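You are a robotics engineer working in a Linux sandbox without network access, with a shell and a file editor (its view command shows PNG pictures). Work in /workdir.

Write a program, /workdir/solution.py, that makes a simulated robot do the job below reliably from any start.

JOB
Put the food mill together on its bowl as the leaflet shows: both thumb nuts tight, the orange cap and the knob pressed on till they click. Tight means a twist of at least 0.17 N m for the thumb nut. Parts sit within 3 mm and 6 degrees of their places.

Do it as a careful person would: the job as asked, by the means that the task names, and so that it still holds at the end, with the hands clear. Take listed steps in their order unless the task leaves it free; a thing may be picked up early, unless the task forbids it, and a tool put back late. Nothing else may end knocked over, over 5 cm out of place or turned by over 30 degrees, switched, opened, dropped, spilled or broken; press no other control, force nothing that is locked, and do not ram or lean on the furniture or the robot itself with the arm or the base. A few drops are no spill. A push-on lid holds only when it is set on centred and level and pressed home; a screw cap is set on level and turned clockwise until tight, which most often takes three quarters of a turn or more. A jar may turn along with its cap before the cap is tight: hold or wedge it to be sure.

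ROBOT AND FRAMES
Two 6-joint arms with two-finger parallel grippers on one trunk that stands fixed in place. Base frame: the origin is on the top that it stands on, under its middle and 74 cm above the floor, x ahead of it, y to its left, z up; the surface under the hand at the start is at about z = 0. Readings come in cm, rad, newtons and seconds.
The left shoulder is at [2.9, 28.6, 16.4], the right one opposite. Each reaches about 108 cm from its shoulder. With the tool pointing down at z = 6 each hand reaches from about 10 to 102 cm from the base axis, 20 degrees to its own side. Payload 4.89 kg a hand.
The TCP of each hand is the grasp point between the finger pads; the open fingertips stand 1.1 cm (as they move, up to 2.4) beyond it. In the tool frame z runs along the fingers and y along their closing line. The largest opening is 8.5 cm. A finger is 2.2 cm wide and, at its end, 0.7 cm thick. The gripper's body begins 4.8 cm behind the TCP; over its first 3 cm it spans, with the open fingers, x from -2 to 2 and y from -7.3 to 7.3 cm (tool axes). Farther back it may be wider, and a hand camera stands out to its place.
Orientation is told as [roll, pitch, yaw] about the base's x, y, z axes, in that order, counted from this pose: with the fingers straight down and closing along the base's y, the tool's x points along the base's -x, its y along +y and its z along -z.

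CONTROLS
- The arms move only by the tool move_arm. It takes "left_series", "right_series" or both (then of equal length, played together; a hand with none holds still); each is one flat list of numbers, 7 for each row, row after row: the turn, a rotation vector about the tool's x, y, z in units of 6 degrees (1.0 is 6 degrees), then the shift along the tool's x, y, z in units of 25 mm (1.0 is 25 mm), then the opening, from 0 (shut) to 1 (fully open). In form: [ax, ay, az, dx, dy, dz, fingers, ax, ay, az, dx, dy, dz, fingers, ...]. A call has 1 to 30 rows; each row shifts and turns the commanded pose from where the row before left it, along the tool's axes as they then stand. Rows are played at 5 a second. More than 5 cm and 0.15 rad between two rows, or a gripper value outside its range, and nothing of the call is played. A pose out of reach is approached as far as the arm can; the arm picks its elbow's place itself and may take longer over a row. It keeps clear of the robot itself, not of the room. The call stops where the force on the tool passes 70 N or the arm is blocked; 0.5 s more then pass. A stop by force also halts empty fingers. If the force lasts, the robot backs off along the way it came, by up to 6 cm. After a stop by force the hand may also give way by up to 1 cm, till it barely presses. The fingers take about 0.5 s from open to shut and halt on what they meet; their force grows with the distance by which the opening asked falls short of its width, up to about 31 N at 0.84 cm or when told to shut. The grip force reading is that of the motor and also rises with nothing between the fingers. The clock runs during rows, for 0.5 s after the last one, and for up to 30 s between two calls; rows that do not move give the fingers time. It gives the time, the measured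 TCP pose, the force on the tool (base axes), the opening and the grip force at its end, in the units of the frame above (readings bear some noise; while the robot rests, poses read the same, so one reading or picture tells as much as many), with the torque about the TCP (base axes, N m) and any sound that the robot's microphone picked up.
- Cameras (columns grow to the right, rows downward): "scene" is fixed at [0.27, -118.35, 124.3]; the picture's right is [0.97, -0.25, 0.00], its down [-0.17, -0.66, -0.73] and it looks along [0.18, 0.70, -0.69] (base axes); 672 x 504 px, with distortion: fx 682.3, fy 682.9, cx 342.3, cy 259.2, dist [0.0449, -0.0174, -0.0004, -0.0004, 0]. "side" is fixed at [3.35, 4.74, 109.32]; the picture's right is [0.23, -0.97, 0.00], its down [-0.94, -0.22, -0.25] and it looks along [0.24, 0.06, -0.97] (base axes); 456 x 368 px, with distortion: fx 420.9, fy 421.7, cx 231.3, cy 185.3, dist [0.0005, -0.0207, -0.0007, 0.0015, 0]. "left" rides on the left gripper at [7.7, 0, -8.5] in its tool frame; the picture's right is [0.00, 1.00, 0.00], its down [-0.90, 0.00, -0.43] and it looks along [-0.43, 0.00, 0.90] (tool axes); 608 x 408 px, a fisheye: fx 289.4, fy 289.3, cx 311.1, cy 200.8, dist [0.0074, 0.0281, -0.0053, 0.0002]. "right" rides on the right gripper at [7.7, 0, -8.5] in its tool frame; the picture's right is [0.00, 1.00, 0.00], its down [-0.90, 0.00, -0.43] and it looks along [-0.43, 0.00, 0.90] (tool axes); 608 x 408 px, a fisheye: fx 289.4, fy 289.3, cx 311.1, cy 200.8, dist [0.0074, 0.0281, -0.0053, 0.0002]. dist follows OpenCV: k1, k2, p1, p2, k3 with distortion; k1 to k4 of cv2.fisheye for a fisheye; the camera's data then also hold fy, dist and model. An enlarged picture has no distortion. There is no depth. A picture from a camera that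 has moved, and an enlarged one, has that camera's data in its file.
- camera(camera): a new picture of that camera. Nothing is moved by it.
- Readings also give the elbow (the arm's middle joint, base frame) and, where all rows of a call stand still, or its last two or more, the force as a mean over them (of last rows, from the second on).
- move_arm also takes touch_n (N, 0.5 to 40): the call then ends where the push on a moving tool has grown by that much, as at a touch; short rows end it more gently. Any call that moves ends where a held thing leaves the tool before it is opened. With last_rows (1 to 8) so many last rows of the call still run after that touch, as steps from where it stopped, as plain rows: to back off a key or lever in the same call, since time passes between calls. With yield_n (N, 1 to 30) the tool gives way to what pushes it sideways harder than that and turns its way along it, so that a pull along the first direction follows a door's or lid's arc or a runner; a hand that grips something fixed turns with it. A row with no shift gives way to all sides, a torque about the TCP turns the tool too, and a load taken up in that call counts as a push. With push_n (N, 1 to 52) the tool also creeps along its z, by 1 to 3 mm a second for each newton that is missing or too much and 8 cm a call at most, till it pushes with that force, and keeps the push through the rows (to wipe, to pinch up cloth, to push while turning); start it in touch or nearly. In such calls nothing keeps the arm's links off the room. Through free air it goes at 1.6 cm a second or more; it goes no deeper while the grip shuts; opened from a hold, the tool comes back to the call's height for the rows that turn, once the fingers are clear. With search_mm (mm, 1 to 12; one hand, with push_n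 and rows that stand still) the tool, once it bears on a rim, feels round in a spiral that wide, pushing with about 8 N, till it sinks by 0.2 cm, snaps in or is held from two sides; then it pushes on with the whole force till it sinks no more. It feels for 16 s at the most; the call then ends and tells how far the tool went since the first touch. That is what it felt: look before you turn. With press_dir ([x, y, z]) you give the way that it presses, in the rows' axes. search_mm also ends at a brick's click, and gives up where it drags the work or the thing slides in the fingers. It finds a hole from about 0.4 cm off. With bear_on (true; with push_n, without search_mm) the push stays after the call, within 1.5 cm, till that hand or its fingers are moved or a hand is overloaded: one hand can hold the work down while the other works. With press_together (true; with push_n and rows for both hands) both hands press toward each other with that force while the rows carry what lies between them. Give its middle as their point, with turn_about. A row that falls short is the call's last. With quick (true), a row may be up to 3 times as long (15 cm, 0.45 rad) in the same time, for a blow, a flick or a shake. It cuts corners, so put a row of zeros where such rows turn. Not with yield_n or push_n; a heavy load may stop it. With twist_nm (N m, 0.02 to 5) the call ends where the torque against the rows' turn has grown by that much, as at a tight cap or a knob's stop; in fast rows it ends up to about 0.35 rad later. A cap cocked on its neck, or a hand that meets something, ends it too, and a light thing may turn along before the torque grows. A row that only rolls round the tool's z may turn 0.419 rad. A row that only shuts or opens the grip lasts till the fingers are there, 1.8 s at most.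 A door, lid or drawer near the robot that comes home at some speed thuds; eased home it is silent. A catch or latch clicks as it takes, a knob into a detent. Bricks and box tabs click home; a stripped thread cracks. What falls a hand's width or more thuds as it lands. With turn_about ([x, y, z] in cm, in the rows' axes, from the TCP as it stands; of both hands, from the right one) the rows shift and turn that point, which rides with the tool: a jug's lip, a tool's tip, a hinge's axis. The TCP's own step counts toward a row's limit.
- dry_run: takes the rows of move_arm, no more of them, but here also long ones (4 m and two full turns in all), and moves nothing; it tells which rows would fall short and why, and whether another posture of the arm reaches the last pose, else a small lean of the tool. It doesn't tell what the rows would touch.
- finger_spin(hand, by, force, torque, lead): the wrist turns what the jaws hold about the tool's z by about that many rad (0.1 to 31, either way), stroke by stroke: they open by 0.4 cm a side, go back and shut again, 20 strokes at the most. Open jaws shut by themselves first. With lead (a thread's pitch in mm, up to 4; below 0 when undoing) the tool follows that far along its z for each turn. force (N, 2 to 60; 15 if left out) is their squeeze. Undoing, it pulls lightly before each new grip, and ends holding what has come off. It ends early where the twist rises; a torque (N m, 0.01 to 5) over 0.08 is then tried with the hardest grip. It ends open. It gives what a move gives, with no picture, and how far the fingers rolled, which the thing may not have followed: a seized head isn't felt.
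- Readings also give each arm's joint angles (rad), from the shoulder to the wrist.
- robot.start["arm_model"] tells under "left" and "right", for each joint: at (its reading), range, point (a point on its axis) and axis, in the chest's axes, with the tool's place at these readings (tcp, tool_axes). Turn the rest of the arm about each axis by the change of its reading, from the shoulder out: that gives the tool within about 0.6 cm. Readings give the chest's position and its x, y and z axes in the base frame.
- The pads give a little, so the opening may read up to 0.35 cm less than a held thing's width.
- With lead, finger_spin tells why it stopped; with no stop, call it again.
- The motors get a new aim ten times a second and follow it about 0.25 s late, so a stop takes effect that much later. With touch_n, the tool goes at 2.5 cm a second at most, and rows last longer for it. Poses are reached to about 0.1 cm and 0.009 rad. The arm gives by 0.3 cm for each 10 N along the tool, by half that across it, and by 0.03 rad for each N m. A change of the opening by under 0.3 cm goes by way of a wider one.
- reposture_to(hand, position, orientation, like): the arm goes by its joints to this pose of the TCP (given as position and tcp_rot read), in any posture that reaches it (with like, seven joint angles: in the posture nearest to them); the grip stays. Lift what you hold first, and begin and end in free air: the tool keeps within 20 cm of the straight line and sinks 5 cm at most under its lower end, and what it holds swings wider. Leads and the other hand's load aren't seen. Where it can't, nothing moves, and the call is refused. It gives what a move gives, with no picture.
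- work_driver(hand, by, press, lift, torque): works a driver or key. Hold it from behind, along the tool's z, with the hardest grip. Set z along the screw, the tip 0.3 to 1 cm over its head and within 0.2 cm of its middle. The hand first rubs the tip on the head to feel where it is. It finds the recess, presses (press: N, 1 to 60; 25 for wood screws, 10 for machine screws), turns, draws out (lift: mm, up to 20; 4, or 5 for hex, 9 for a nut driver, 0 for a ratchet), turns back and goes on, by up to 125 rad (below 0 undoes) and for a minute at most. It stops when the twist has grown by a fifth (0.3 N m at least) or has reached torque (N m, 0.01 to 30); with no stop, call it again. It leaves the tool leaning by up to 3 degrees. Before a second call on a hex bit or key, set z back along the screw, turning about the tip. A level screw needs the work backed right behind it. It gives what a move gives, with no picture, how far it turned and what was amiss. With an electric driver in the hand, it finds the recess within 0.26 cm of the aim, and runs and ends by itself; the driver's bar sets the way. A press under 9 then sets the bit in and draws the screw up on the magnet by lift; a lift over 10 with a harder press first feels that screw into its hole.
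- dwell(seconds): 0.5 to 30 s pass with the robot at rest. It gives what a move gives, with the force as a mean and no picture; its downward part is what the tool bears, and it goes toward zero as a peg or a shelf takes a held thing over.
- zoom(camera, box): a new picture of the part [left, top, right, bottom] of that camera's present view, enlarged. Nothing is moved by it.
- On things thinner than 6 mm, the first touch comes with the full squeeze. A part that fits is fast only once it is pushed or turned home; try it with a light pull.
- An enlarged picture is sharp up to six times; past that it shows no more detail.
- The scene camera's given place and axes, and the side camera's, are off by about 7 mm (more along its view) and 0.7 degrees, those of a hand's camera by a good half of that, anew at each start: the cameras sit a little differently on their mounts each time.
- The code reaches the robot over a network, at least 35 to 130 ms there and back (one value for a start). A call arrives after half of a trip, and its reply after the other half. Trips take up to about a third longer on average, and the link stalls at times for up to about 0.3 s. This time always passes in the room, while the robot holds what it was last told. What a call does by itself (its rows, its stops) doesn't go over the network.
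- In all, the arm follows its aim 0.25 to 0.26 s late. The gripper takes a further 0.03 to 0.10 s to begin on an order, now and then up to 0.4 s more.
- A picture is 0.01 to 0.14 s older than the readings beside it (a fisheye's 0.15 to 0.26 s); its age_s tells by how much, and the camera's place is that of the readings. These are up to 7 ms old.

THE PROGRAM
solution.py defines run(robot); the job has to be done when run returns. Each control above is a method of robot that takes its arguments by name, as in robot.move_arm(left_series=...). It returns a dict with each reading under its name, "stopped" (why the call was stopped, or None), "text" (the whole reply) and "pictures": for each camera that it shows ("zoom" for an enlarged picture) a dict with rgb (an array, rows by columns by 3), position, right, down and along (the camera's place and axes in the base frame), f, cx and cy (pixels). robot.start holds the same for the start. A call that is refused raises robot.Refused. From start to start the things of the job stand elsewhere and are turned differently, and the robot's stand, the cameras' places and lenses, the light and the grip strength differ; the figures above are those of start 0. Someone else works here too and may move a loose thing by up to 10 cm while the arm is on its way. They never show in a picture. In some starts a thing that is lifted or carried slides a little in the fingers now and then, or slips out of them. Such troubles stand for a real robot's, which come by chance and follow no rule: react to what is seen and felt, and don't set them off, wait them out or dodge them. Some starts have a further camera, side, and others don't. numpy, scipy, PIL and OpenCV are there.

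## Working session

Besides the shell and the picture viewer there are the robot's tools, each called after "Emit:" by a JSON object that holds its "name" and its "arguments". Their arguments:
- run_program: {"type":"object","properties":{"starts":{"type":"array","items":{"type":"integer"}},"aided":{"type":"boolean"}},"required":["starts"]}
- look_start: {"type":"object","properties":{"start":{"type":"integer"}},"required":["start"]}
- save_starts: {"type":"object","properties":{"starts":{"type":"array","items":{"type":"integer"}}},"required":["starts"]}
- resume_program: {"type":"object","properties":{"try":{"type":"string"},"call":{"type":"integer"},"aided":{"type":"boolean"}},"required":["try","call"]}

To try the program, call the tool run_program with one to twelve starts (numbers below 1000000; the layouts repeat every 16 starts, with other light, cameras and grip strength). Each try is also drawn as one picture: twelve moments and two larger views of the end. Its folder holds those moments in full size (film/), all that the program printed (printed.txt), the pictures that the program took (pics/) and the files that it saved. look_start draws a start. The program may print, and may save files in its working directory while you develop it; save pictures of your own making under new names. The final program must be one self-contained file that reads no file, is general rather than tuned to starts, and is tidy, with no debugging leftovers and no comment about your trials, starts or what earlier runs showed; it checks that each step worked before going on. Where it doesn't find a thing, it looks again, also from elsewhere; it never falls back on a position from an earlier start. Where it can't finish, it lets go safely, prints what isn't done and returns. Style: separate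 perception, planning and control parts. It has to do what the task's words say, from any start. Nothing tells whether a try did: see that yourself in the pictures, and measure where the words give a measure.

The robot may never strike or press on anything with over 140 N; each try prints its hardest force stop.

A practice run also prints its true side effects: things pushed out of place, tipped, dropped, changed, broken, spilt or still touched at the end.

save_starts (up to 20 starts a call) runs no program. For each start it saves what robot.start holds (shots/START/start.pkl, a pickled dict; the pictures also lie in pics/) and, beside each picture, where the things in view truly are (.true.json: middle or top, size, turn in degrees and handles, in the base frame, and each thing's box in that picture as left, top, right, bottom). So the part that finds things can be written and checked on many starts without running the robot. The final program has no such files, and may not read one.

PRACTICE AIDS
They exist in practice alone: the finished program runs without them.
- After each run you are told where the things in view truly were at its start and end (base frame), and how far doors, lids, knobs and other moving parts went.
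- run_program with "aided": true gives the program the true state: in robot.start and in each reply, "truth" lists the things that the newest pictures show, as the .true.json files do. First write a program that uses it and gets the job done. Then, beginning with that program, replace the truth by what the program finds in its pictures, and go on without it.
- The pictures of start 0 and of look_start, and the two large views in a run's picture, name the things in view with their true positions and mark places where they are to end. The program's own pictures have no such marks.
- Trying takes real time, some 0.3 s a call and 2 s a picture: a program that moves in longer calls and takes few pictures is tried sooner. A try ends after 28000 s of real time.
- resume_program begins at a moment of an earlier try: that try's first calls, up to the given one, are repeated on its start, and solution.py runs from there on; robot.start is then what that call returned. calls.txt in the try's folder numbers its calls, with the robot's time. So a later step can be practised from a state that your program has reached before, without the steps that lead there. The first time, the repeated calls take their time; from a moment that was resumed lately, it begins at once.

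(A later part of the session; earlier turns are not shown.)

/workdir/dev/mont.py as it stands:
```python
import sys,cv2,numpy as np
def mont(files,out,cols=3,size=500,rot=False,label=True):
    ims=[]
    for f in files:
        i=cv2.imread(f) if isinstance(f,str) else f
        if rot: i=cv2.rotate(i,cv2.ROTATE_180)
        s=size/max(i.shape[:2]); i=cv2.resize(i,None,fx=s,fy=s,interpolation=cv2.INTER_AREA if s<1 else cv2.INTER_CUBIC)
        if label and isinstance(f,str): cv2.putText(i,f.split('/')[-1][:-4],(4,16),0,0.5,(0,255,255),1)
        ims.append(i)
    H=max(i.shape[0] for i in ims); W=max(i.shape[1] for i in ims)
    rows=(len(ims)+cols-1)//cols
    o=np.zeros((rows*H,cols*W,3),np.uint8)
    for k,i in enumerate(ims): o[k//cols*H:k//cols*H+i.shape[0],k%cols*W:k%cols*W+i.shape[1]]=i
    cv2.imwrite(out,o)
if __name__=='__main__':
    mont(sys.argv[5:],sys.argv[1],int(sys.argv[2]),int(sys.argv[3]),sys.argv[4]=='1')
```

View /workdir/v/a.png

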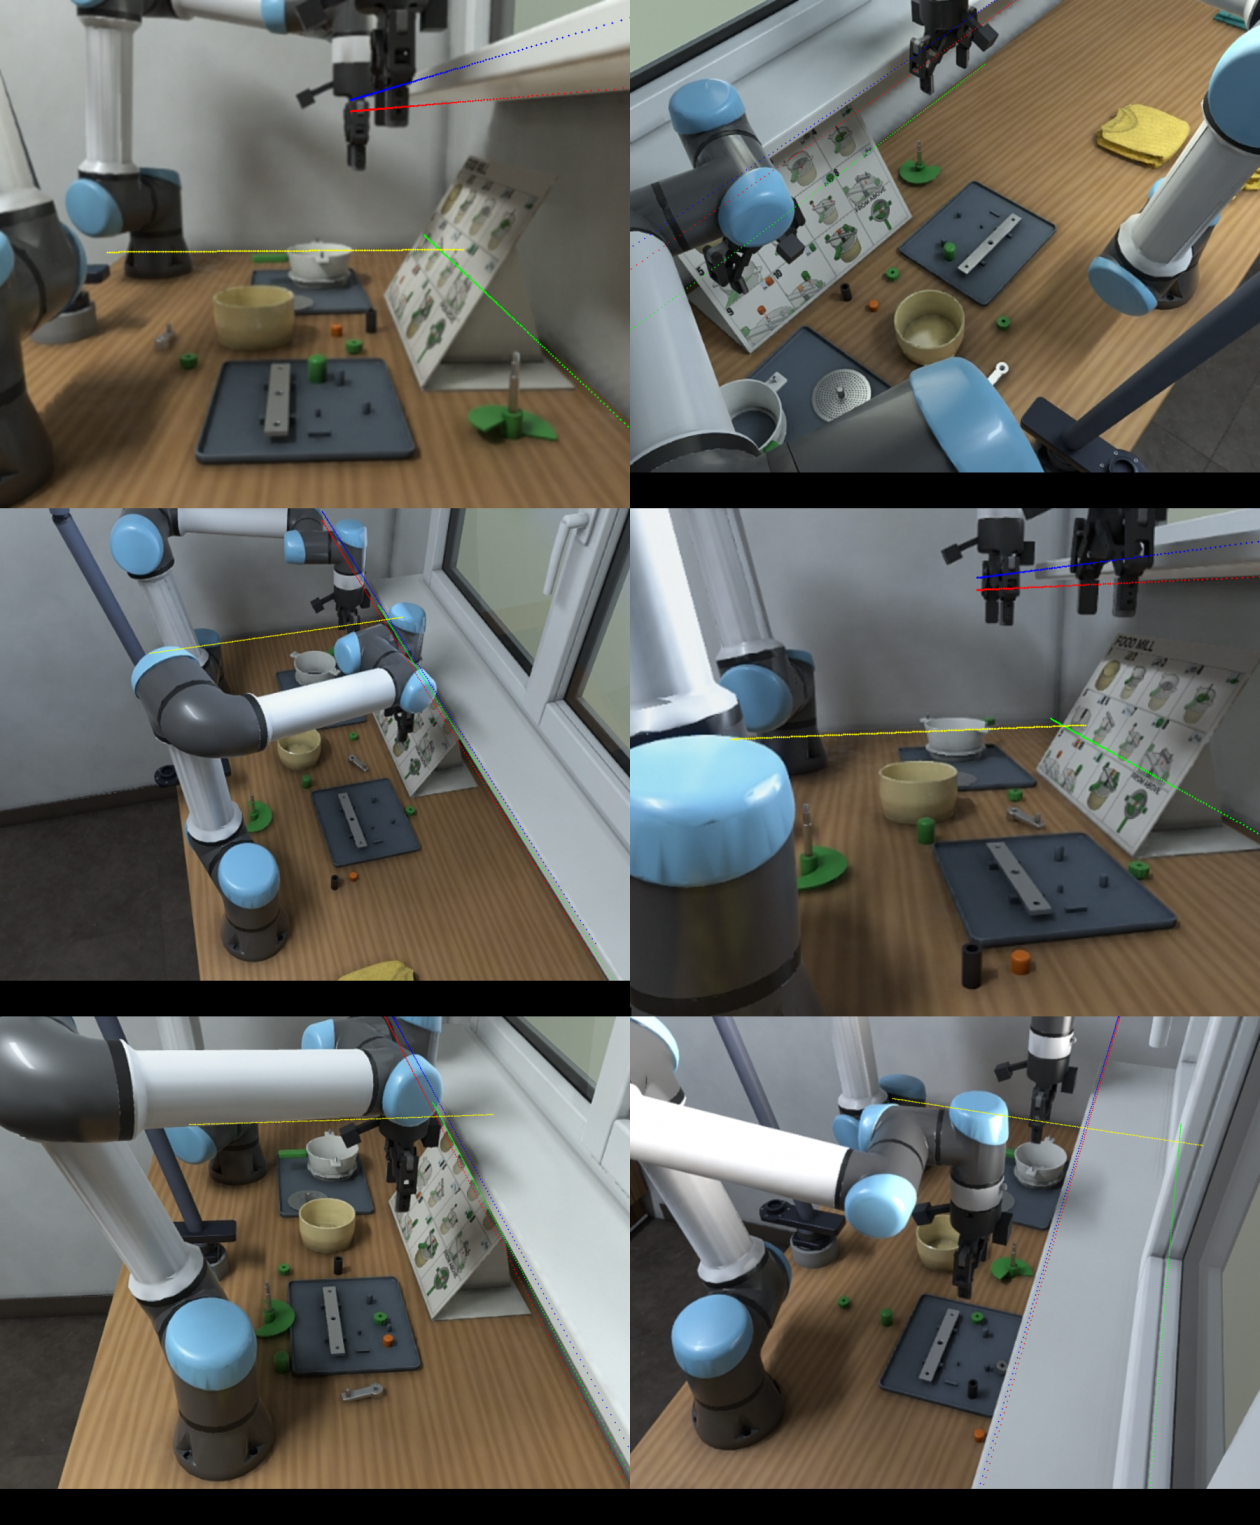

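```bash
cd /workdir; cat > dev/base.py <<'EOF'
import numpy as np, cv2, pickle, json
from scipy.spatial.transform import Rotation as Rot
np.set_printoptions(precision=3,suppress=True,linewidth=160)
R0=np.diag([-1.,1.,-1.])
def rpy(r,p,y): return Rot.from_euler('xyz',[r,p,y]).as_matrix()@R0
class Arm:
    def __init__(s,robot,side,st):
        s.r=robot; s.side=side; s.st=st; s.grip=1.0; s.cp=s.p; s.cR=s.R
    @property
    def p(s): return np.array(s.st['last'][s.side+'_position'],float)
    @property
    def R(s): return rpy(*s.st['last'][s.side+'_tcp_rot'])
    def rows(s,p,R,grip=None,step=4.5,ang=0.14):
        g=s.grip if grip is None else grip
        p0,Ra=s.cp,s.cR
        rv=Rot.from_matrix(Ra.T@R).as_rotvec()
        n=max(1,int(np.ceil(max(np.linalg.norm(p-p0)/step,np.linalg.norm(rv)/ang))))
        out=[];Rc=Ra
        for i in range(n):
            d=Rc.T@((p-p0)/n)
            out+=list(rv/n/np.radians(6))+list(d/2.5)+[g]
            Rc=Rc@Rot.from_rotvec(rv/n).as_matrix()
        s.grip=g
        return [float(x) for x in out]
    def go(s,p,R,grip=None,step=4.5,**k):
        p=np.array(p,float)
        rows=s.rows(p,R,grip,step)
        for i in range(0,len(rows),210):
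            r=s.r.move_arm(**{s.side+'_series':rows[i:i+210]},**k)
            s.st['last']=r
            if r['stopped']: print('STOPPED',r['stopped']); s.cp,s.cR=s.p,s.R; return r
        s.cp,s.cR=p,R
        return r
    def err(s): return np.r_[s.p-s.cp,Rot.from_matrix(s.R@s.cR.T).as_rotvec()]
    def dwell(s,t=0.5):
        s.st['last']=s.r.dwell(seconds=t); return s.st['last']
def proj(c,P):
    P=np.atleast_2d(np.array(P,float))-np.array(c['position'])
    x,y,z=P@np.array(c['right']),P@np.array(c['down']),P@np.array(c['along'])
    a,b=x/z,y/z; m=c.get('model')
    if m=='fisheye':
        r=np.hypot(x,y); t=np.arctan2(r,z); k=c['dist']
        td=t*(1+k[0]*t**2+k[1]*t**4+k[2]*t**6+k[3]*t**8)
        a,b=x/np.maximum(r,1e-9)*td,y/np.maximum(r,1e-9)*td
    elif m=='radial':
        k=c['dist']; r2=a*a+b*b; s=1+k[0]*r2+k[1]*r2**2+k[4]*r2**3
        a,b=a*s+2*k[2]*a*b+k[3]*(r2+2*a*a), b*s+k[2]*(r2+2*b*b)+2*k[3]*a*b
    return np.stack([c['f']*a+c['cx'],c.get('fy',c['f'])*b+c['cy']],1)
CAM0={'f': 289.4, 'cx': 311.1, 'cy': 200.8, 'fy': 289.3, 'dist': [ 0.0074,  0.0281, -0.0053,  0.0002], 'model': 'fisheye'}
def handcam(robot,A):
    c=dict(CAM0)
    R=A.R
    c['position']=A.p+R@np.array([7.7,0,-8.5]); c['right']=R@np.array([0,1.,0]); c['down']=R@np.array([-.9022,0,-.4313]); c['along']=R@np.array([-.4313,0,.9022])
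    return c
def zoomat(robot,A,P,rad):
    c=handcam(robot,A); u=proj(c,P)[0]; h=max(8,rad/np.linalg.norm(np.array(P)-c['position'])*c['f'])
    box=[int(max(0,u[0]-h)),int(max(0,u[1]-h)),int(min(607,u[0]+h)),int(min(407,u[1]+h))]
    z=robot.zoom(camera=A.side,box=box)['pictures']['zoom']; z['tcp']=A.p; z['R']=A.R; z['box']=box; z['side']=A.side; z['q']=A.st['last'][A.side+'_joint angles']
    return z
def save(name,pic):
    pickle.dump(pic,open(name+'.pkl','wb')); cv2.imwrite(name+'.png',pic['rgb'][:,:,::-1])
def lookpose(P,dist,tilt,yaw,off=10):
    R=Rot.from_euler('z',yaw).as_matrix()@rpy(0,-(tilt-np.radians(off)),0)
    d=Rot.from_euler('z',yaw).as_matrix()@np.array([np.sin(tilt),0,-np.cos(tilt)])
    return np.array(P)-d*dist-R@np.array([7.7,0,-8.5]),R
EOF
cat > dev/e4.py <<'EOF'
def run(robot):
    st={'last':robot.start}
    L=Arm(robot,'left',st); R=Arm(robot,'right',st)
    R.go([33,-35,25],rpy(0,0,0)); print(R.err())
    for i in range(4): R.dwell(); print(R.err())
    for d in ([0,0,-5],[.05,0,0],[.05,0,0],[.05,0,0],[-.05,0,0],[-.05,0,0],[-.05,0,0],[0,.05,0],[0,.05,0],[0,-.05,0],[0,-.05,0],[0,0,-5],[0,0,5],[0,10,0],[0,0,-5],[0,-10,0],[0,0,5]):
        R.go(R.cp+d,R.cR); e=R.err(); R.dwell(); print(d,e,R.err())
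    R.go([33,-40,25],rpy(0,0,0))
    P=np.array([35.6,24.8,0.7])
    k=0
    for d,t,y,off in [(20,10,0,10),(20,25,0,25),(20,40,0,40),(26,5,0,5),(16,25,-45,25),(20,25,-90,25),(20,10,-90,10),(20,25,-150,25),(22,45,-90,20),(20,25,45,25),(20,25,90,25),(22,45,90,20),(22,45,0,15),(20,-5,0,-5)]:
        p,Rr=lookpose(P,d,np.radians(t),np.radians(y),off)
        if abs(Rot.from_matrix(L.cR.T@Rr).magnitude())>2.5: L.go(L.cp,rpy(0,0,0))
        L.go([L.cp[0],L.cp[1],max(L.cp[2],15)],L.cR); L.go([p[0],p[1],max(15,p[2])],Rr); L.go(p,Rr); L.dwell(1.0); print(p,L.err())
        save(f'sv{k:02d}',zoomat(robot,L,P,5.5)); 
        c=robot.camera(camera='left')['pictures']['left']; c['tcp']=L.p; c['R']=L.R; save(f'fish{k:02d}',c); k+=1
    L.go([35,25,25],rpy(0,0,0)); 
    for g in (1,0.5,0.25,0):
        L.go(L.cp,L.cR,g); L.dwell(1); print(g,st['last']['left_gripper_width'],st['last']['left_finger_force'])
        save(f'fing{int(g*100):03d}',zoomat(robot,L,L.p,5.5))
EOF
cat dev/base.py dev/e4.py > solution.py
```

```text
(no output)
```

Emit:
{"name": "run_program", "arguments": {"starts": [0]}}

```text
start 0: the program ran to its end; ended at 130 s after 137 calls; force stops 0; side effects: none; picture: runs/006_start0/film.png
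truly, at the start (base frame, cm): puree bowl middle [27.5, 8.9, 3.5], turned 100.0 degrees; mill hopper middle [42.8, 44.4, 4.6], turned 131.0 degrees; sieve disc middle [35.6, 24.8, 1.7], turned -90.0 degrees; mill paddle middle [12.3, -10.9, 4.7], turned 161.0 degrees; spacer sleeve middle [25.8, -35.4, 1.8], turned -9.0 degrees; bridge bar middle [35.0, -18.0, 1.6], turned -90.0 degrees; mill crank middle [42.7, 1.8, 1.2], turned -59.0 degrees; thumb nut middle [50.6, -18.3, 0.8], turned 64.0 degrees; thumb nut middle [44.4, 12.8, 0.8], turned -160.0 degrees; shaft cap middle [30.6, -34.2, 0.8], turned 89.0 degrees; crank knob middle [26.9, -2.2, 1.7], turned 168.0 degrees; crank tray middle [38.0, -18.0, 1.2], turned -90.0 degrees; food mill leaflet middle [62.5, 7.4, 13.3], turned -91.0 degrees; hopper tray middle [39.6, 33.7, 0.6], turned -90.0 degrees
truly, at the end (base frame, cm): puree bowl middle [27.5, 8.9, 3.5], turned 100.0 degrees; mill hopper middle [42.8, 44.4, 4.6], turned 131.0 degrees; sieve disc middle [35.6, 24.8, 1.7], turned -90.0 degrees; mill paddle middle [12.3, -10.9, 4.7], turned 161.0 degrees; spacer sleeve middle [25.8, -35.4, 1.8], turned -9.0 degrees; bridge bar middle [35.0, -18.0, 1.6], turned -90.0 degrees; mill crank middle [42.7, 1.8, 1.2], turned -59.0 degrees; thumb nut middle [50.6, -18.3, 0.8], turned 64.0 degrees; thumb nut middle [44.4, 12.8, 0.8], turned -160.0 degrees; shaft cap middle [30.6, -34.2, 0.8], turned 89.0 degrees; crank knob middle [26.9, -2.2, 1.7], turned 168.0 degrees; hopper tray middle [39.6, 33.7, 0.6], turned -90.0 degrees; crank tray middle [38.0, -18.0, 1.2], turned -90.0 degrees; folded yellow baby t-shirt middle [27.0, -65.5, 3.0], turned -89.0 degrees; folded yellow baby t-shirt middle [27.8, -65.2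, 1.0], turned -91.0 degrees; food mill leaflet middle [62.5, 7.4, 13.3], turned -91.0 degrees
002  0.   ]
[0.05, 0, 0] [-0.04   0.03   0.     0.    -0.002  0.   ] [-0.04   0.03   0.     0.    -0.002  0.   ]
[0.05, 0, 0] [-0.04  -0.06   0.     0.    -0.002  0.   ] [-0.06  -0.03   0.     0.    -0.002  0.   ]
[-0.05, 0, 0] [-0.01  -0.03   0.     0.    -0.002  0.   ] [-0.01  -0.03  -0.01   0.    -0.002  0.   ]
[-0.05, 0, 0] [-0.06  -0.03   0.02   0.    -0.002  0.   ] [-0.06  -0.03   0.02   0.    -0.002  0.   ]
[-0.05, 0, 0] [-0.01  -0.03   0.02   0.    -0.002  0.   ] [-0.01  -0.03   0.02   0.    -0.002  0.   ]
[0, 0.05, 0] [-0.01  -0.08   0.02   0.    -0.002  0.   ] [-0.01  -0.08   0.02   0.    -0.002  0.   ]
[0, 0.05, 0] [ 0.    -0.02  -0.02   0.    -0.002  0.   ] [ 0.    -0.02  -0.02   0.    -0.002  0.   ]
[0, -0.05, 0] [ 0.    -0.06   0.02   0.    -0.002  0.   ] [ 0.    -0.05   0.02   0.    -0.002  0.   ]
[0, -0.05, 0] [-0.01   0.    -0.12   0.    -0.002  0.   ] [-0.01   0.    -0.11   0.    -0.002  0.   ]
[0, 0, -5] [ 0.17  -0.18  -0.14   0.002  0.     0.   ] [ 0.16  -0.18  -0.12   0.    -0.002  0.   ]
[0, 0, 5] [ 0.03  -0.09  -0.01   0.    -0.004  0.   ] [ 0.04  -0.1   -0.06   0.    -0.002  0.   ]
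[0, 10, 0] [-0.28  -0.01   0.09  -0.005 -0.002 -0.   ] [-0.27  -0.06   0.08   0.    -0.002  0.   ]
[0, 0, -5] [-0.04  0.05  0.05  0.    0.    0.  ] [-0.05   0.05   0.07   0.    -0.002  0.   ]
[0, -10, 0] [-0.16   0.    -0.01   0.005 -0.002  0.   ] [-0.15   0.02  -0.01   0.    -0.002  0.   ]
[0, 0, 5] [-0.02   0.07  -0.23   0.    -0.004  0.   ] [-0.01   0.06  -0.26   0.    -0.002  0.   ]
[39.827 24.8   11.896] [-0.097  0.23  -0.276  0.     0.     0.   ]
[34.848 24.8   10.326] [ 0.022  0.02  -0.036  0.     0.     0.   ]
[30.444 24.8    7.521] [ 0.016 -0.05   0.249  0.     0.     0.   ]
[41.034 24.8   18.101] [-0.074 -0.15   0.139  0.     0.    -0.001]
[36.263 24.137  6.701] [-0.173  0.143  0.209 -0.001 -0.001  0.   ]
[35.6   25.552 10.326] [-0.2    0.048  0.084 -0.002 -0.002 -0.002]
[35.6   20.573 11.896] [-0.1    0.047  0.054 -0.002 -0.002 -0.001]
[36.252 25.176 10.326] [ 0.128  0.004  0.064 -0.002 -0.001  0.003]
[35.6   29.786 11.807] [ 0.09   0.044 -0.187  0.    -0.003 -0.004]
[35.068 24.268 10.326] [-0.008 -0.008 -0.076 -0.003 -0.003 -0.   ]
[35.6   24.048 10.326] [-0.04  -0.098 -0.016  0.     0.     0.003]
[35.6   19.814 11.807] [ 0.06  -0.074 -0.057 -0.     0.002  0.006]
[30.962 24.8   12.745] [-0.022 -0.08   0.675  0.002 -0.003  0.005]
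[45.043 24.8   12.124] [ 0.207 -0.07   0.756 -0.     0.002  0.005]
1 8.54 0.0
0.5 4.29 0.1
0.25 2.07 0.1
0 0.0 25.2
```

```bash
cd /workdir; cat runs/005_start0/printed.txt | cut -c1-300; python3 dev/mont.py v/b.png 6 280 1 runs/005_start0/{sv,fing}*.png
```

```text
cat: runs/005_start0/printed.txt: No such file or directory
[ WARN:0@0.021] global loadsave.cpp:275 findDecoder imread_('runs/005_start0/sv*.png'): can't open/read file: check file path/integrity
Traceback (most recent call last):
  File "/workdir/dev/mont.py", line 16, in <module>
    mont(sys.argv[5:],sys.argv[1],int(sys.argv[2]),int(sys.argv[3]),sys.argv[4]=='1')
    ~~~~^^^^^^^^^^^^^^^^^^^^^^^^^^^^^^^^^^^^^^^^^^^^^^^^^^^^^^^^^^^^^^^^^^^^^^^^^^^^^
  File "/workdir/dev/mont.py", line 7, in mont
    s=size/max(i.shape[:2]); i=cv2.resize(i,None,fx=s,fy=s,interpolation=cv2.INTER_AREA if s<1 else cv2.INTER_CUBIC)
               ^^^^^^^
AttributeError: 'NoneType' object has no attribute 'shape'
```

View /workdir/v/b.png

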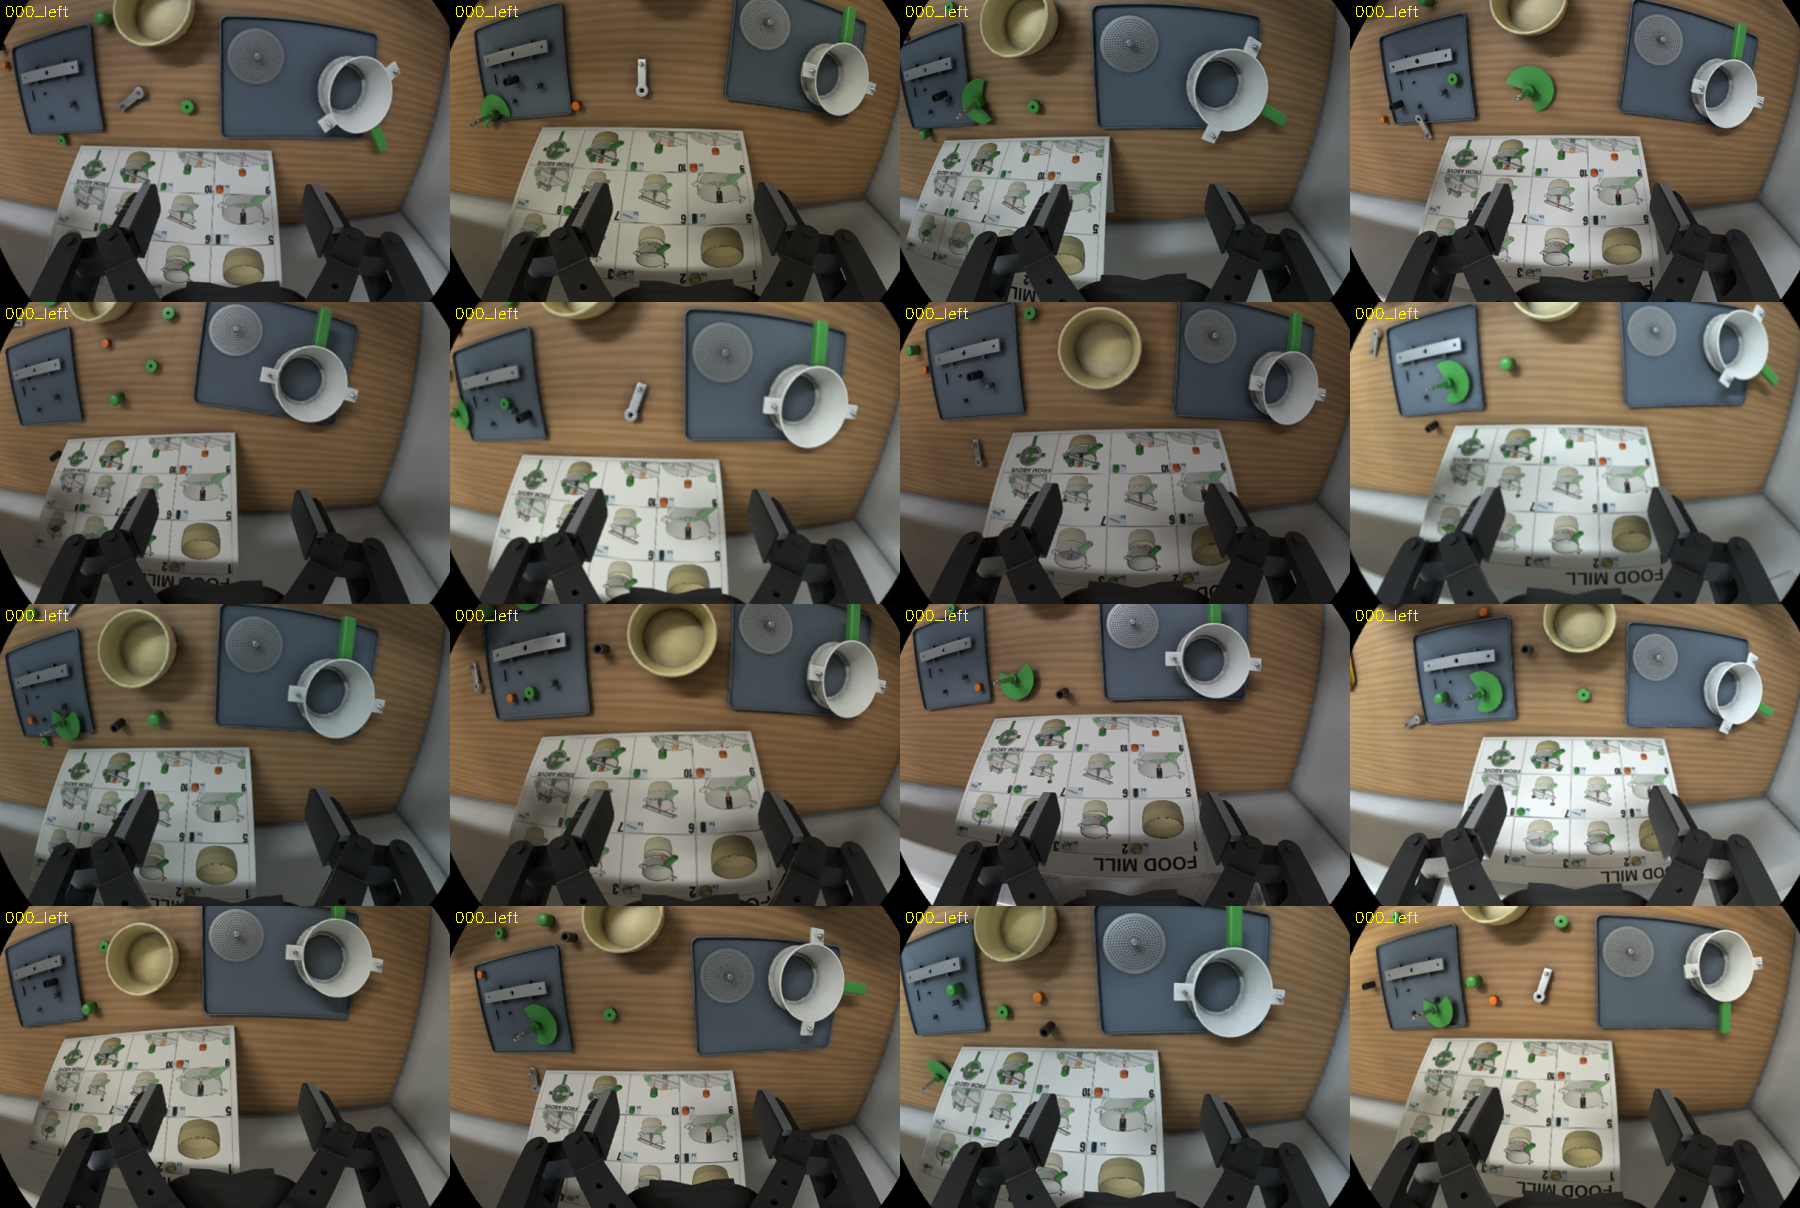

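```bash
cd /workdir; head -8 runs/006_start0/printed.txt | cut -c1-300; python3 dev/mont.py v/b.png 6 280 1 runs/006_start0/{sv,fing}*.png; ls runs
```

```text
[-0.18  -0.19  -0.05   0.005 -0.005  0.   ]
[-0.16  -0.23  -0.03   0.    -0.002  0.   ]
[-0.16  -0.23  -0.03   0.    -0.002  0.   ]
[-0.16  -0.23  -0.03   0.    -0.002  0.   ]
[-0.16  -0.23  -0.03   0.    -0.002  0.   ]
[0, 0, -5] [-0.18  0.   -0.09  0.    0.    0.  ] [-0.18  -0.01  -0.1    0.    -0.002  0.   ]
[0.05, 0, 0] [-0.13  -0.03  -0.1    0.    -0.002  0.   ] [-0.14  -0.03  -0.1    0.    -0.002  0.   ]
[0.05, 0, 0] [-0.04   0.03   0.     0.    -0.002  0.   ] [-0.04   0.03   0.     0.    -0.002  0.   ]
002_start0
003_start0
004_start0
006_start0
```

View /workdir/v/b.png

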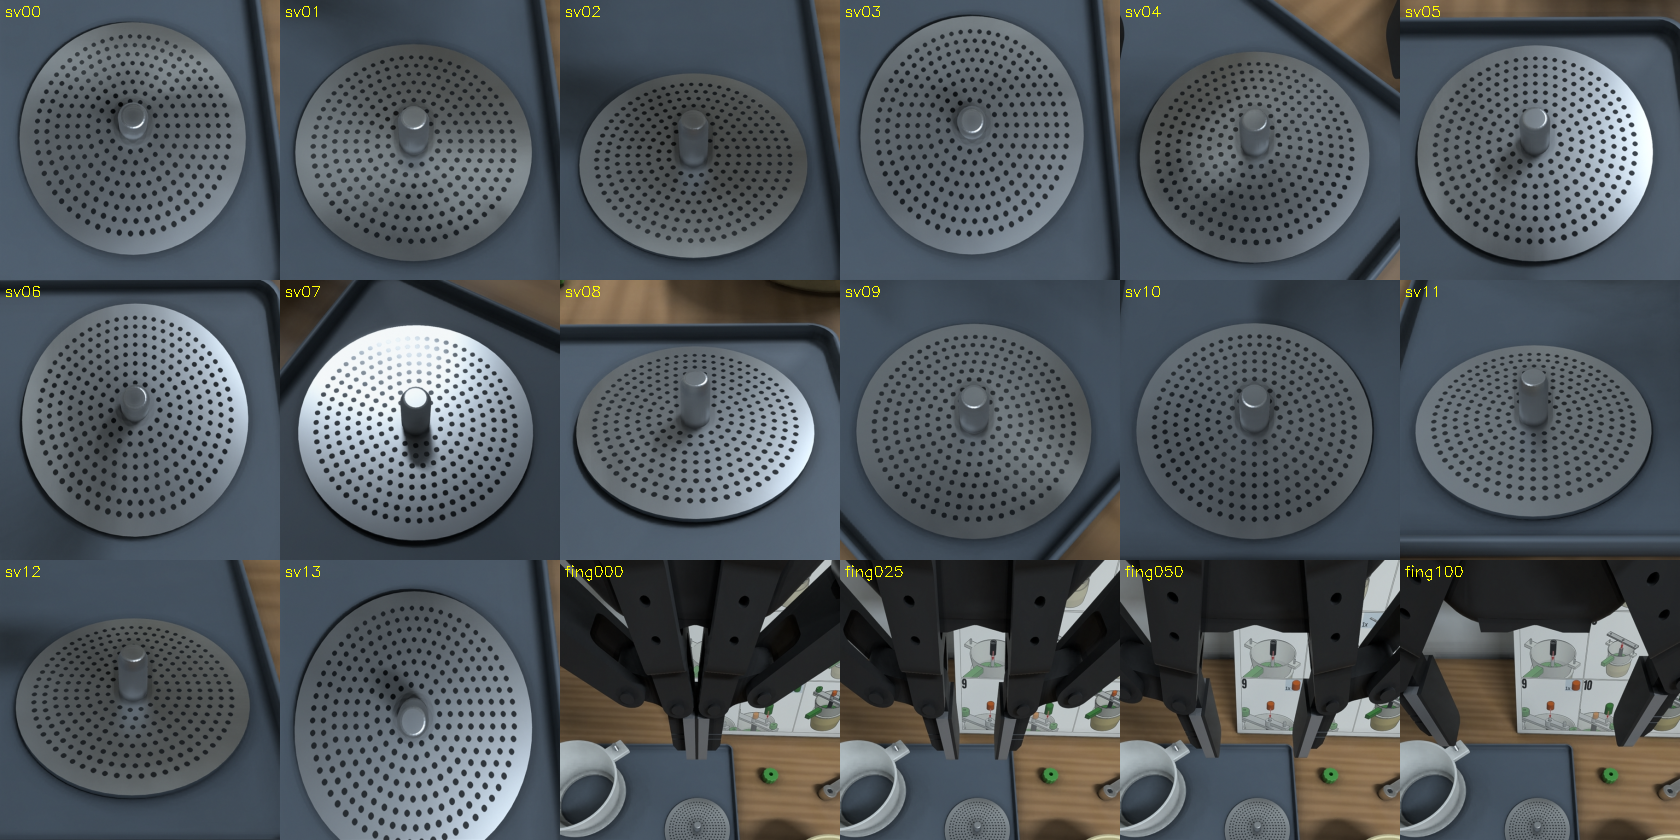

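```bash
cd /workdir; cat > dev/ba1.py <<'EOF'
import sys; sys.path.insert(0,'/workdir/dev')
from base import *
import glob
from scipy.optimize import least_squares
def holes(pic):
    g=cv2.cvtColor(pic['rgb'],cv2.COLOR_RGB2GRAY).astype(np.float32)+5
    bg=cv2.morphologyEx(cv2.GaussianBlur(g,(0,0),1),cv2.MORPH_CLOSE,cv2.getStructuringElement(cv2.MORPH_ELLIPSE,(21,21)))
    d=1-g/bg
    n,lab,st,ce=cv2.connectedComponentsWithStats((d>0.3).astype(np.uint8))
    out=[]
    for i in range(1,n):
        if 15<st[i,4]<220 and st[i,4]>0.6*st[i,2]*st[i,3] and max(st[i,2:4])<2.3*min(st[i,2:4]):
            ys,xs=np.nonzero(lab==i); w=d[ys,xs]-0.3
            out.append([(xs*w).sum()/w.sum(),(ys*w).sum()/w.sum()])
    return np.array(out)
def back(c,u,z):
    d=np.outer((u[:,0]-c['cx'])/c['f'],c['right'])+np.outer((u[:,1]-c['cy'])/c['f'],c['down'])+c['along']
    return c['position']+d*((z-c['position'][2])/d[:,2])[:,None]
pics=[pickle.load(open(f,'rb')) for f in sorted(glob.glob('runs/006_start0/sv*.pkl'))]
for p in pics:
    p['u']=holes(p)
    C=np.c_[p['right'],p['down'],p['along']]
    print(len(p['u']), p['R'].T@(p['position']-p['tcp']), (p['R'].T@C)[:,2], back(p,p['u'],0.7).mean(0))
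P=back(pics[3],pics[3]['u'],0.7)[:,:2]
c=P.mean(0)
for it in range(10):
    r=np.linalg.norm(P-c,axis=1); o=r>3.9
    s=least_squares(lambda x:np.linalg.norm(P[o]-x[:2],axis=1)-x[2],[*c,4.1],loss='soft_l1',f_scale=.02).x; c=s[:2]
r=np.linalg.norm(P-c,axis=1); a=np.degrees(np.arctan2(*(P-c).T[::-1]))
idx=np.argsort(r); br=np.split(idx,np.nonzero(np.diff(r[idx])>0.1)[0]+1)
for b in br:
    aa=np.sort(a[b]); print(len(b),r[b].mean().round(3),r[b].std().round(3),360/np.median(np.diff(aa)) if len(b)>1 else 0, aa[np.argmin(abs(aa+90))])
EOF
python3 dev/ba1.py
```

```text
294 [ 7.74  0.04 -8.42] [-0.431  0.001  0.902] [35.471 25.113  0.7  ]
291 [ 7.76  0.04 -8.43] [-0.431  0.002  0.902] [35.367 25.093  0.7  ]
285 [ 7.73  0.04 -8.43] [-0.431  0.001  0.902] [35.231 25.073  0.7  ]
296 [ 7.75   0.032 -8.45 ] [-0.431  0.002  0.902] [35.555 25.152  0.7  ]
291 [ 7.74   0.01  -8.465] [-0.429  0.001  0.903] [35.529 25.181  0.7  ]
290 [ 7.723 -0.05  -8.426] [-0.428  0.001  0.904] [35.726 25.101  0.7  ]
296 [ 7.723 -0.032 -8.446] [-0.428  0.001  0.904] [35.747 24.985  0.7  ]
262 [ 7.672 -0.069 -8.45 ] [-0.429 -0.001  0.903] [36.094 25.092  0.7  ]
282 [ 7.718 -0.05  -8.439] [-0.429  0.002  0.903] [35.751 25.183  0.7  ]
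290 [ 7.693  0.076 -8.45 ] [-0.432  0.002  0.902] [35.3  24.94  0.7 ]
292 [ 7.62   0.054 -8.43 ] [-0.432  0.     0.902] [35.358 24.765  0.7  ]
283 [ 7.628  0.081 -8.419] [-0.433 -0.001  0.901] [35.343 24.732  0.7  ]
283 [ 7.727  0.061 -8.453] [-0.43   0.     0.903] [35.379 25.114  0.7  ]
294 [ 7.737  0.029 -8.445] [-0.432  0.001  0.902] [35.595 25.099  0.7  ]
15 1.064 0.005 14.973707073870077 -90.01610779697694
21 1.501 0.004 20.989949013584067 -89.94125831245415
28 1.939 0.003 27.97515138936713 -89.8906537340959
34 2.375 0.003 33.981649280140886 -89.86667637709238
40 2.811 0.003 40.018201030052076 -89.83825474305088
46 3.248 0.002 46.01077891596546 -89.82756028729152
53 3.684 0.002 53.040676596877375 -89.81573035952869
59 4.12 0.002 58.93158826472701 -89.80426782050364
```

```bash
cd /workdir; cat >> dev/ba1.py <<'EOF'
print('----')
cnt=[15,21,28,34,40,46,53,59]
pat=np.array([[(1.064+0.4366*k)*np.cos(2*np.pi*j/n),(1.064+0.4366*k)*np.sin(2*np.pi*j/n),0] for k,n in enumerate(cnt) for j in range(n)])
from scipy.spatial import cKDTree
tree=cKDTree(pat[:,:2])
Rz=lambda a:Rot.from_euler('z',a).as_matrix()
for p in pics:
    Q=back(p,p['u'],0.7)[:,:2]
    best=None
    r=np.linalg.norm(Q-Q.mean(0),axis=1); o=r>3.8; c=Q.mean(0)
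    for it in range(5):
        r=np.linalg.norm(Q-c,axis=1); o=(r>3.9)&(r<4.4)
        s=least_squares(lambda x:np.linalg.norm(Q[o]-x[:2],axis=1)-x[2],[*c,4.1],loss='soft_l1',f_scale=.02).x; c=s[:2]
    L=(Q-c)@Rz(-np.pi/2)[:2,:2]*4.12/s[2]
    d,i=tree.query(L); k=d<0.15; p['X']=pat[i[k]]; p['uu']=p['u'][k]
    K=np.array([[p['f'],0,p['cx']],[0,p['f'],p['cy']],[0,0,1]])
    ok,rv,tv=cv2.solvePnP(p['X'],p['uu'],K,None); e=cv2.projectPoints(p['X'],rv,tv,K,None)[0][:,0]-p['uu']
    print(k.sum(),e.std(0))
M0=np.array([[0,-.9022,-.4313],[1,0,0],[0,-.4313,.9022]]); 
def res(x,mode,split=False):
    out=[]
    for p in pics:
        C=np.c_[p['right'],p['down'],p['along']]; U,S,V=np.linalg.svd(C); C=U@V; pos=p['position']
        if mode in(1,3): pos=p['tcp']+p['R']@[7.7,0,-8.45]
        if mode==3: C=p['R']@M0
        pos=pos+C@x[:3]; C=C@Rot.from_rotvec(x[3:6]).as_matrix()
        W=(p['X']*x[12])@(Rot.from_rotvec(x[9:12]).as_matrix()@Rz(-np.pi/2)).T+x[6:9]
        Y=(W-pos)@C
        out.append(np.c_[Y[:,0]/Y[:,2]*p['f']*x[13]+p['cx'],Y[:,1]/Y[:,2]*p['f']*x[13]+p['cy']]-p['uu'])
    return out if split else np.concatenate(out).ravel()
for mode in (0,1,3):
  for free in (0,1):
    f=lambda x:np.r_[res(x,mode),(x[13]-1)*(1e7 if not free else 0)]
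    s=least_squares(f,np.r_[np.zeros(6),35.6,24.8,0.7,0,0,0,1,1],loss='soft_l1',x_scale='jac')
    print(mode,s.x, np.degrees(s.x[3:6]),s.fun.std())
    print(np.array([e.mean(0)*20/p['f']*10 for e,p in zip(res(s.x,mode,True),pics)]).T)
EOF
python3 dev/ba1.py | sed -n '/----/,$p'
```

```text
----
294 [0.086 0.102]
291 [0.102 0.098]
285 [0.099 0.081]
296 [0.082 0.102]
291 [0.106 0.093]
290 [0.099 0.081]
296 [0.1  0.09]
262 [0.161 0.182]
282 [0.147 0.08 ]
290 [0.149 0.091]
292 [0.296 0.084]
283 [0.303 0.065]
283 [0.132 0.09 ]
294 [0.103 0.419]
0 [-0.06   0.284 -0.271  0.006 -0.006 -0.002 35.548 24.926  0.725  0.001 -0.     0.004  1.012  1.   ] [ 0.366 -0.344 -0.116] 0.6062869498128228
[[-0.02   0.134  0.206 -0.012 -0.108  0.015 -0.129  0.02  -0.042 -0.072 -0.078 -0.101  0.096  0.155]
 [-0.     0.074  0.07  -0.059 -0.056 -0.013 -0.065  0.242  0.186 -0.122 -0.096 -0.216  0.013  0.109]]
0 [-0.06   0.268 -0.188  0.006 -0.006 -0.002 35.548 24.926  0.723  0.001 -0.001  0.004  1.012  0.996] [ 0.325 -0.348 -0.114] 0.6009244380902679
[[-0.019  0.135  0.208 -0.013 -0.106  0.014 -0.13   0.018 -0.042 -0.072 -0.08  -0.102  0.097  0.156]
 [ 0.005  0.072  0.046 -0.018 -0.036 -0.019 -0.063  0.24   0.177 -0.123 -0.097 -0.222  0.015  0.065]]
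1 [-0.046  0.331 -0.232  0.008 -0.006 -0.003 35.604 24.884  0.711  0.001  0.001  0.005  1.011  1.   ] [ 0.482 -0.364 -0.164] 0.560704065395345
[[-0.075  0.042  0.068 -0.077  0.032  0.     0.081 -0.091 -0.03  -0.07  -0.158  0.092  0.235  0.012]
 [-0.069 -0.168  0.108 -0.048  0.105 -0.054 -0.044  0.123  0.132 -0.097  0.044 -0.107 -0.005  0.161]]
1 [-0.045  0.311 -0.131  0.008 -0.006 -0.003 35.603 24.884  0.71   0.002 -0.     0.005  1.012  0.995] [ 0.431 -0.368 -0.162] 0.5496101669170327
[[-0.075  0.044  0.07  -0.078  0.034 -0.001  0.079 -0.092 -0.03  -0.069 -0.159  0.091  0.235  0.012]
 [-0.066 -0.17   0.081 -0.003  0.132 -0.059 -0.043  0.122  0.124 -0.098  0.043 -0.112 -0.001  0.097]]
3 [-0.091  0.301 -0.242  0.008 -0.004 -0.004 35.587 24.848  0.714  0.     0.001  0.007  1.012  1.   ] [ 0.453 -0.229 -0.216] 0.6970342229510664
[[-0.111 -0.051 -0.169 -0.092 -0.055  0.058  0.184 -0.082  0.183  0.253  0.032 -0.023 -0.007 -0.02 ]
 [-0.091 -0.135  0.099 -0.031  0.125 -0.143 -0.107  0.085  0.021 -0.136  0.128  0.221 -0.17   0.262]]
3 [-0.089  0.277 -0.116  0.007 -0.004 -0.004 35.587 24.848  0.713  0.     0.     0.007  1.012  0.993] [ 0.39  -0.235 -0.214] 0.6810583246369535
[[-0.111 -0.05  -0.167 -0.093 -0.055  0.057  0.182 -0.084  0.183  0.253  0.031 -0.023 -0.006 -0.02 ]
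 [-0.094 -0.138  0.072  0.016  0.159 -0.148 -0.112  0.085  0.014 -0.137  0.127  0.216 -0.164  0.168]]
```

```bash
cd /workdir; cat >> dev/ba1.py <<'EOF'
print('=====')
for p in pics:
    C=np.c_[p['right'],p['down'],p['along']]; U,S,V=np.linalg.svd(C); C=U@V
    Rt=C@M0.T
    print(Rot.from_matrix(Rt@p['R'].T).as_rotvec()*1000, (p['position']-Rt@[7.7,0,-8.45]-p['tcp'])*10,(p['position']-p['R']@[7.7,0,-8.45]-p['tcp'])*10)
def res2(x,mode,split=False):
    out=[]
    for p in pics:
        C=np.c_[p['right'],p['down'],p['along']]; U,S,V=np.linalg.svd(C); C=U@V; pos=p['position']
        B=Rot.from_rotvec(x[13:16]).as_matrix()
        if mode==3: C=p['R']@M0
        C=B@C
        if mode in(1,3): pos=p['tcp']+C@M0.T@[7.7,0,-8.45]
        pos=pos+C@x[:3]; C=C@Rot.from_rotvec(x[3:6]).as_matrix()
        W=(p['X']*x[12])@(Rot.from_rotvec(x[9:12]).as_matrix()@Rz(-np.pi/2)).T+x[6:9]
        Y=(W-pos)@C
        out.append(np.c_[Y[:,0]/Y[:,2]*p['f']+p['cx'],Y[:,1]/Y[:,2]*p['f']+p['cy']]-p['uu'])
    return out if split else np.concatenate(out).ravel()
for mode in (0,1,3):
    f=lambda x:np.r_[res2(x,mode)]
    s=least_squares(f,np.r_[np.zeros(6),35.6,24.8,0.7,0,0,0,1,0,0,0],loss='soft_l1',x_scale='jac')
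    print(mode,s.x, np.degrees(s.x[3:6]),s.x[13:]*1000,s.fun.std())
    print(np.array([e.mean(0)*20/p['f']*10 for e,p in zip(res2(s.x,mode,True),pics)]).T)
EOF
python3 dev/ba1.py | sed -n '/=====/,$p'
```

```text
=====
[1.444 0.357 0.105] [-0.431  0.53  -0.327] [-0.4  0.4 -0.3]
[1.534 0.133 0.148] [-0.612  0.541 -0.21 ] [-0.6  0.4 -0.2]
[ 1.276  0.314 -0.083] [-0.327  0.501 -0.223] [-0.3  0.4 -0.2]
[ 1.416 -0.001  0.96 ] [-0.501  0.517  0.001] [-0.5    0.323  0.   ]
[ 2.831  0.105 -0.697] [-0.259  0.557 -0.005] [-0.212  0.355  0.154]
[ 3.118 -1.221  0.31 ] [-0.374  0.495 -0.485] [-0.501  0.231 -0.246]
[ 3.119 -1.2   -0.383] [-0.252  0.495 -0.285] [-0.324  0.231 -0.046]
[ 2.745 -1.529  1.216] [-0.406  0.606 -0.207] [-0.583  0.454  0.   ]
[ 2.706 -1.589  1.271] [-0.291  0.238 -0.461] [-0.495  0.118 -0.176]
[2.077 1.447 0.428] [-0.638  0.785  0.035] [-0.492  0.586  0.001]
[1.028 0.035 0.597] [-0.596  0.886 -0.12 ] [-0.547  0.8   -0.2  ]
[ 1.848 -0.64  -0.873] [-0.698  0.861  0.219] [-0.818  0.78   0.024]
[ 1.288  1.224 -0.573] [-0.293  0.587 -0.241] [-0.25   0.605 -0.108]
[ 0.994 -0.209 -0.311] [-0.353  0.344 -0.037] [-0.37   0.284 -0.054]
0 [-0.121  0.289 -0.27   0.007 -0.003 -0.002 35.542 24.86   0.726 -0.002 -0.     0.005  1.012 -0.003  0.    -0.001] [ 0.377 -0.151 -0.138] [-3.232  0.235 -1.229] 0.4558753582913957
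[[-0.047  0.075  0.112 -0.008 -0.137  0.018 -0.135  0.1   -0.005 -0.096 -0.042 -0.029  0.024  0.165]
 [-0.019  0.064  0.072 -0.048 -0.009 -0.057 -0.061  0.225 -0.021 -0.106 -0.064 -0.006  0.028  0.099]]
1 [-0.068  0.292 -0.233  0.007 -0.005 -0.002 35.586 24.86   0.708  0.001  0.001  0.006  1.012 -0.001  0.001  0.001] [ 0.408 -0.306 -0.136] [-0.604  0.985  1.142] 0.4455976219587046
[[-0.077  0.003 -0.05  -0.042 -0.044  0.041  0.125 -0.017  0.025  0.106 -0.026 -0.021 -0.005 -0.004]
 [-0.076 -0.145  0.112 -0.042  0.092 -0.113 -0.065  0.092  0.04  -0.105  0.102  0.045 -0.066  0.196]]
3 [-0.046  0.283 -0.24   0.007 -0.006 -0.003 35.582 24.867  0.709  0.001  0.001  0.007  1.012  0.002  0.     0.001] [ 0.411 -0.36  -0.182] [1.778 0.492 1.32 ] 0.6834070528783587
[[-0.092 -0.025 -0.135 -0.077 -0.072  0.065  0.218 -0.09   0.167  0.275  0.04  -0.045 -0.064 -0.01 ]
 [-0.081 -0.129  0.1   -0.038  0.082 -0.146 -0.104  0.084  0.058 -0.12   0.146  0.14  -0.178  0.266]]
```

```bash
cd /workdir; python3 - <<'EOF'
s=open('dev/base.py').read()
s=s.replace("            s.st['last']=r\n            if r['stopped']","            s.st['last']=r; extra(r)\n            if r['stopped']")
s+='''
KNOWN=set(['stopped','text','time','chest position','chest axes','truth','pictures']+[h+k for h in('left','right') for k in('_position','_tcp_rot','_wrist_force','_wrist_torque','_gripper_width','_finger_force','_joint angles','_elbow'," joints allow a turn about the tool's z of")])
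def extra(r):
    e={k:v for k,v in r.items() if k not in KNOWN}
    if e: print('   EXTRA',e)
'''
open('dev/base.py','w').write(s)
EOF
cat > dev/e5.py <<'EOF'
def run(robot):
    st={'last':robot.start}
    L=Arm(robot,'left',st); R=Arm(robot,'right',st)
    def view(A,name,P,rad,d,t,y,off,zs=15):
        p,Rr=lookpose(P,d,np.radians(t),np.radians(y),off)
        if abs(Rot.from_matrix(A.cR.T@Rr).magnitude())>2.5: A.go(A.cp,rpy(0,0,0))
        A.go([A.cp[0],A.cp[1],max(A.cp[2],zs)],A.cR); A.go([p[0],p[1],max(zs,p[2])],Rr); A.go(p,Rr); A.dwell(0.5); print(name,p,A.err())
        try: save(name,zoomat(robot,A,P,rad))
        except Exception as e: print(e)
    R.go([33,-35,25],rpy(0,0,0))
    H=[40.1,42.0,5]
    view(L,'hop0',H,10,26,15,45,15,20); view(L,'hop1',H,10,27,62,70,22,20); view(L,'hop2',[40.1,42,4],7,24,72,100,25,20)
    view(L,'hop3',[45.1,36.3,8],2.2,18,60,60,20,20); view(L,'hop4',[46,47,5],5,22,30,60,20,20)
    view(L,'nut0',[44.4,12.8,0.8],1.8,18,15,0,15); view(L,'nut1',[44.4,12.8,0.8],1.8,18,60,-60,25)
    view(L,'crank0',[42.7,1.8,1],4,18,15,0,15); view(L,'crank1',[42.7,1.8,1],4,18,60,-60,25)
    L.go([30,20,25],rpy(0,0,0))
    P=[13.4,-11.3,3]
    view(L,'pad0',P,5.5,24,10,-90,10,20);view(L,'pad1',[13.4,-11.3,4.5],5.5,24,65,-120,25,20);view(L,'pad2',[13.4,-11.3,8],2,20,65,-120,25,20)
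    L.go([30,20,25],rpy(0,0,-1)); L.go([25,55,28],rpy(0,0,0)); L.dwell()
    R.go([33,-10,25],rpy(0,0,0))
    view(R,'pad3',[13.4,-11.3,3],5.5,24,60,160,25,20); view(R,'pad4',[13.4,-11.3,8.5],1.5,20,25,160,25,20)
    R.go([33,0,25],rpy(0,0,0))
    P=np.array([35.6,24.8,0.7])
    for k,(d,t,y,off) in enumerate([(20,25,0,25),(20,25,90,25),(20,45,90,20),(20,15,170,15),(20,25,-60,25)]):
        view(R,f'sv{k:02d}',P,5.5,d,t,y,off)
    R.go([27,9,25],rpy(0,0,0))
    print('slow descents')
    for rep in range(2):
        R.go([27,9,22],rpy(0,0,0)); T=np.array([27,9,22.]); print('start',R.err())
        for i in range(8):
            R.go(R.cp+[0,0,-0.4],R.cR,touch_n=3) if rep else R.go(R.cp+[0,0,-0.4],R.cR,step=0.2); print(R.err())
    print('closed loop')
    for T in ([27,9,16.],[30,2,18.],[22,12,16.]):
        R.go(T,rpy(0,0,0)); 
        for i in range(6):
            e=R.p-T; print(e,R.cp-T); R.go(R.cp-e,R.cR)
    print('dither')
    for T in ([27,9,16.],[30,2,18.],[22,12,16.]):
        R.go(T,rpy(0,0,0)); print(R.err())
        for n in (3,3,8):
            st['last']=robot.move_arm(right_series=[0,0,0,0,0,0,1]*n); print(n,R.err())
EOF
cat dev/base.py dev/e5.py > solution.py
```

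```text
(no output)
```

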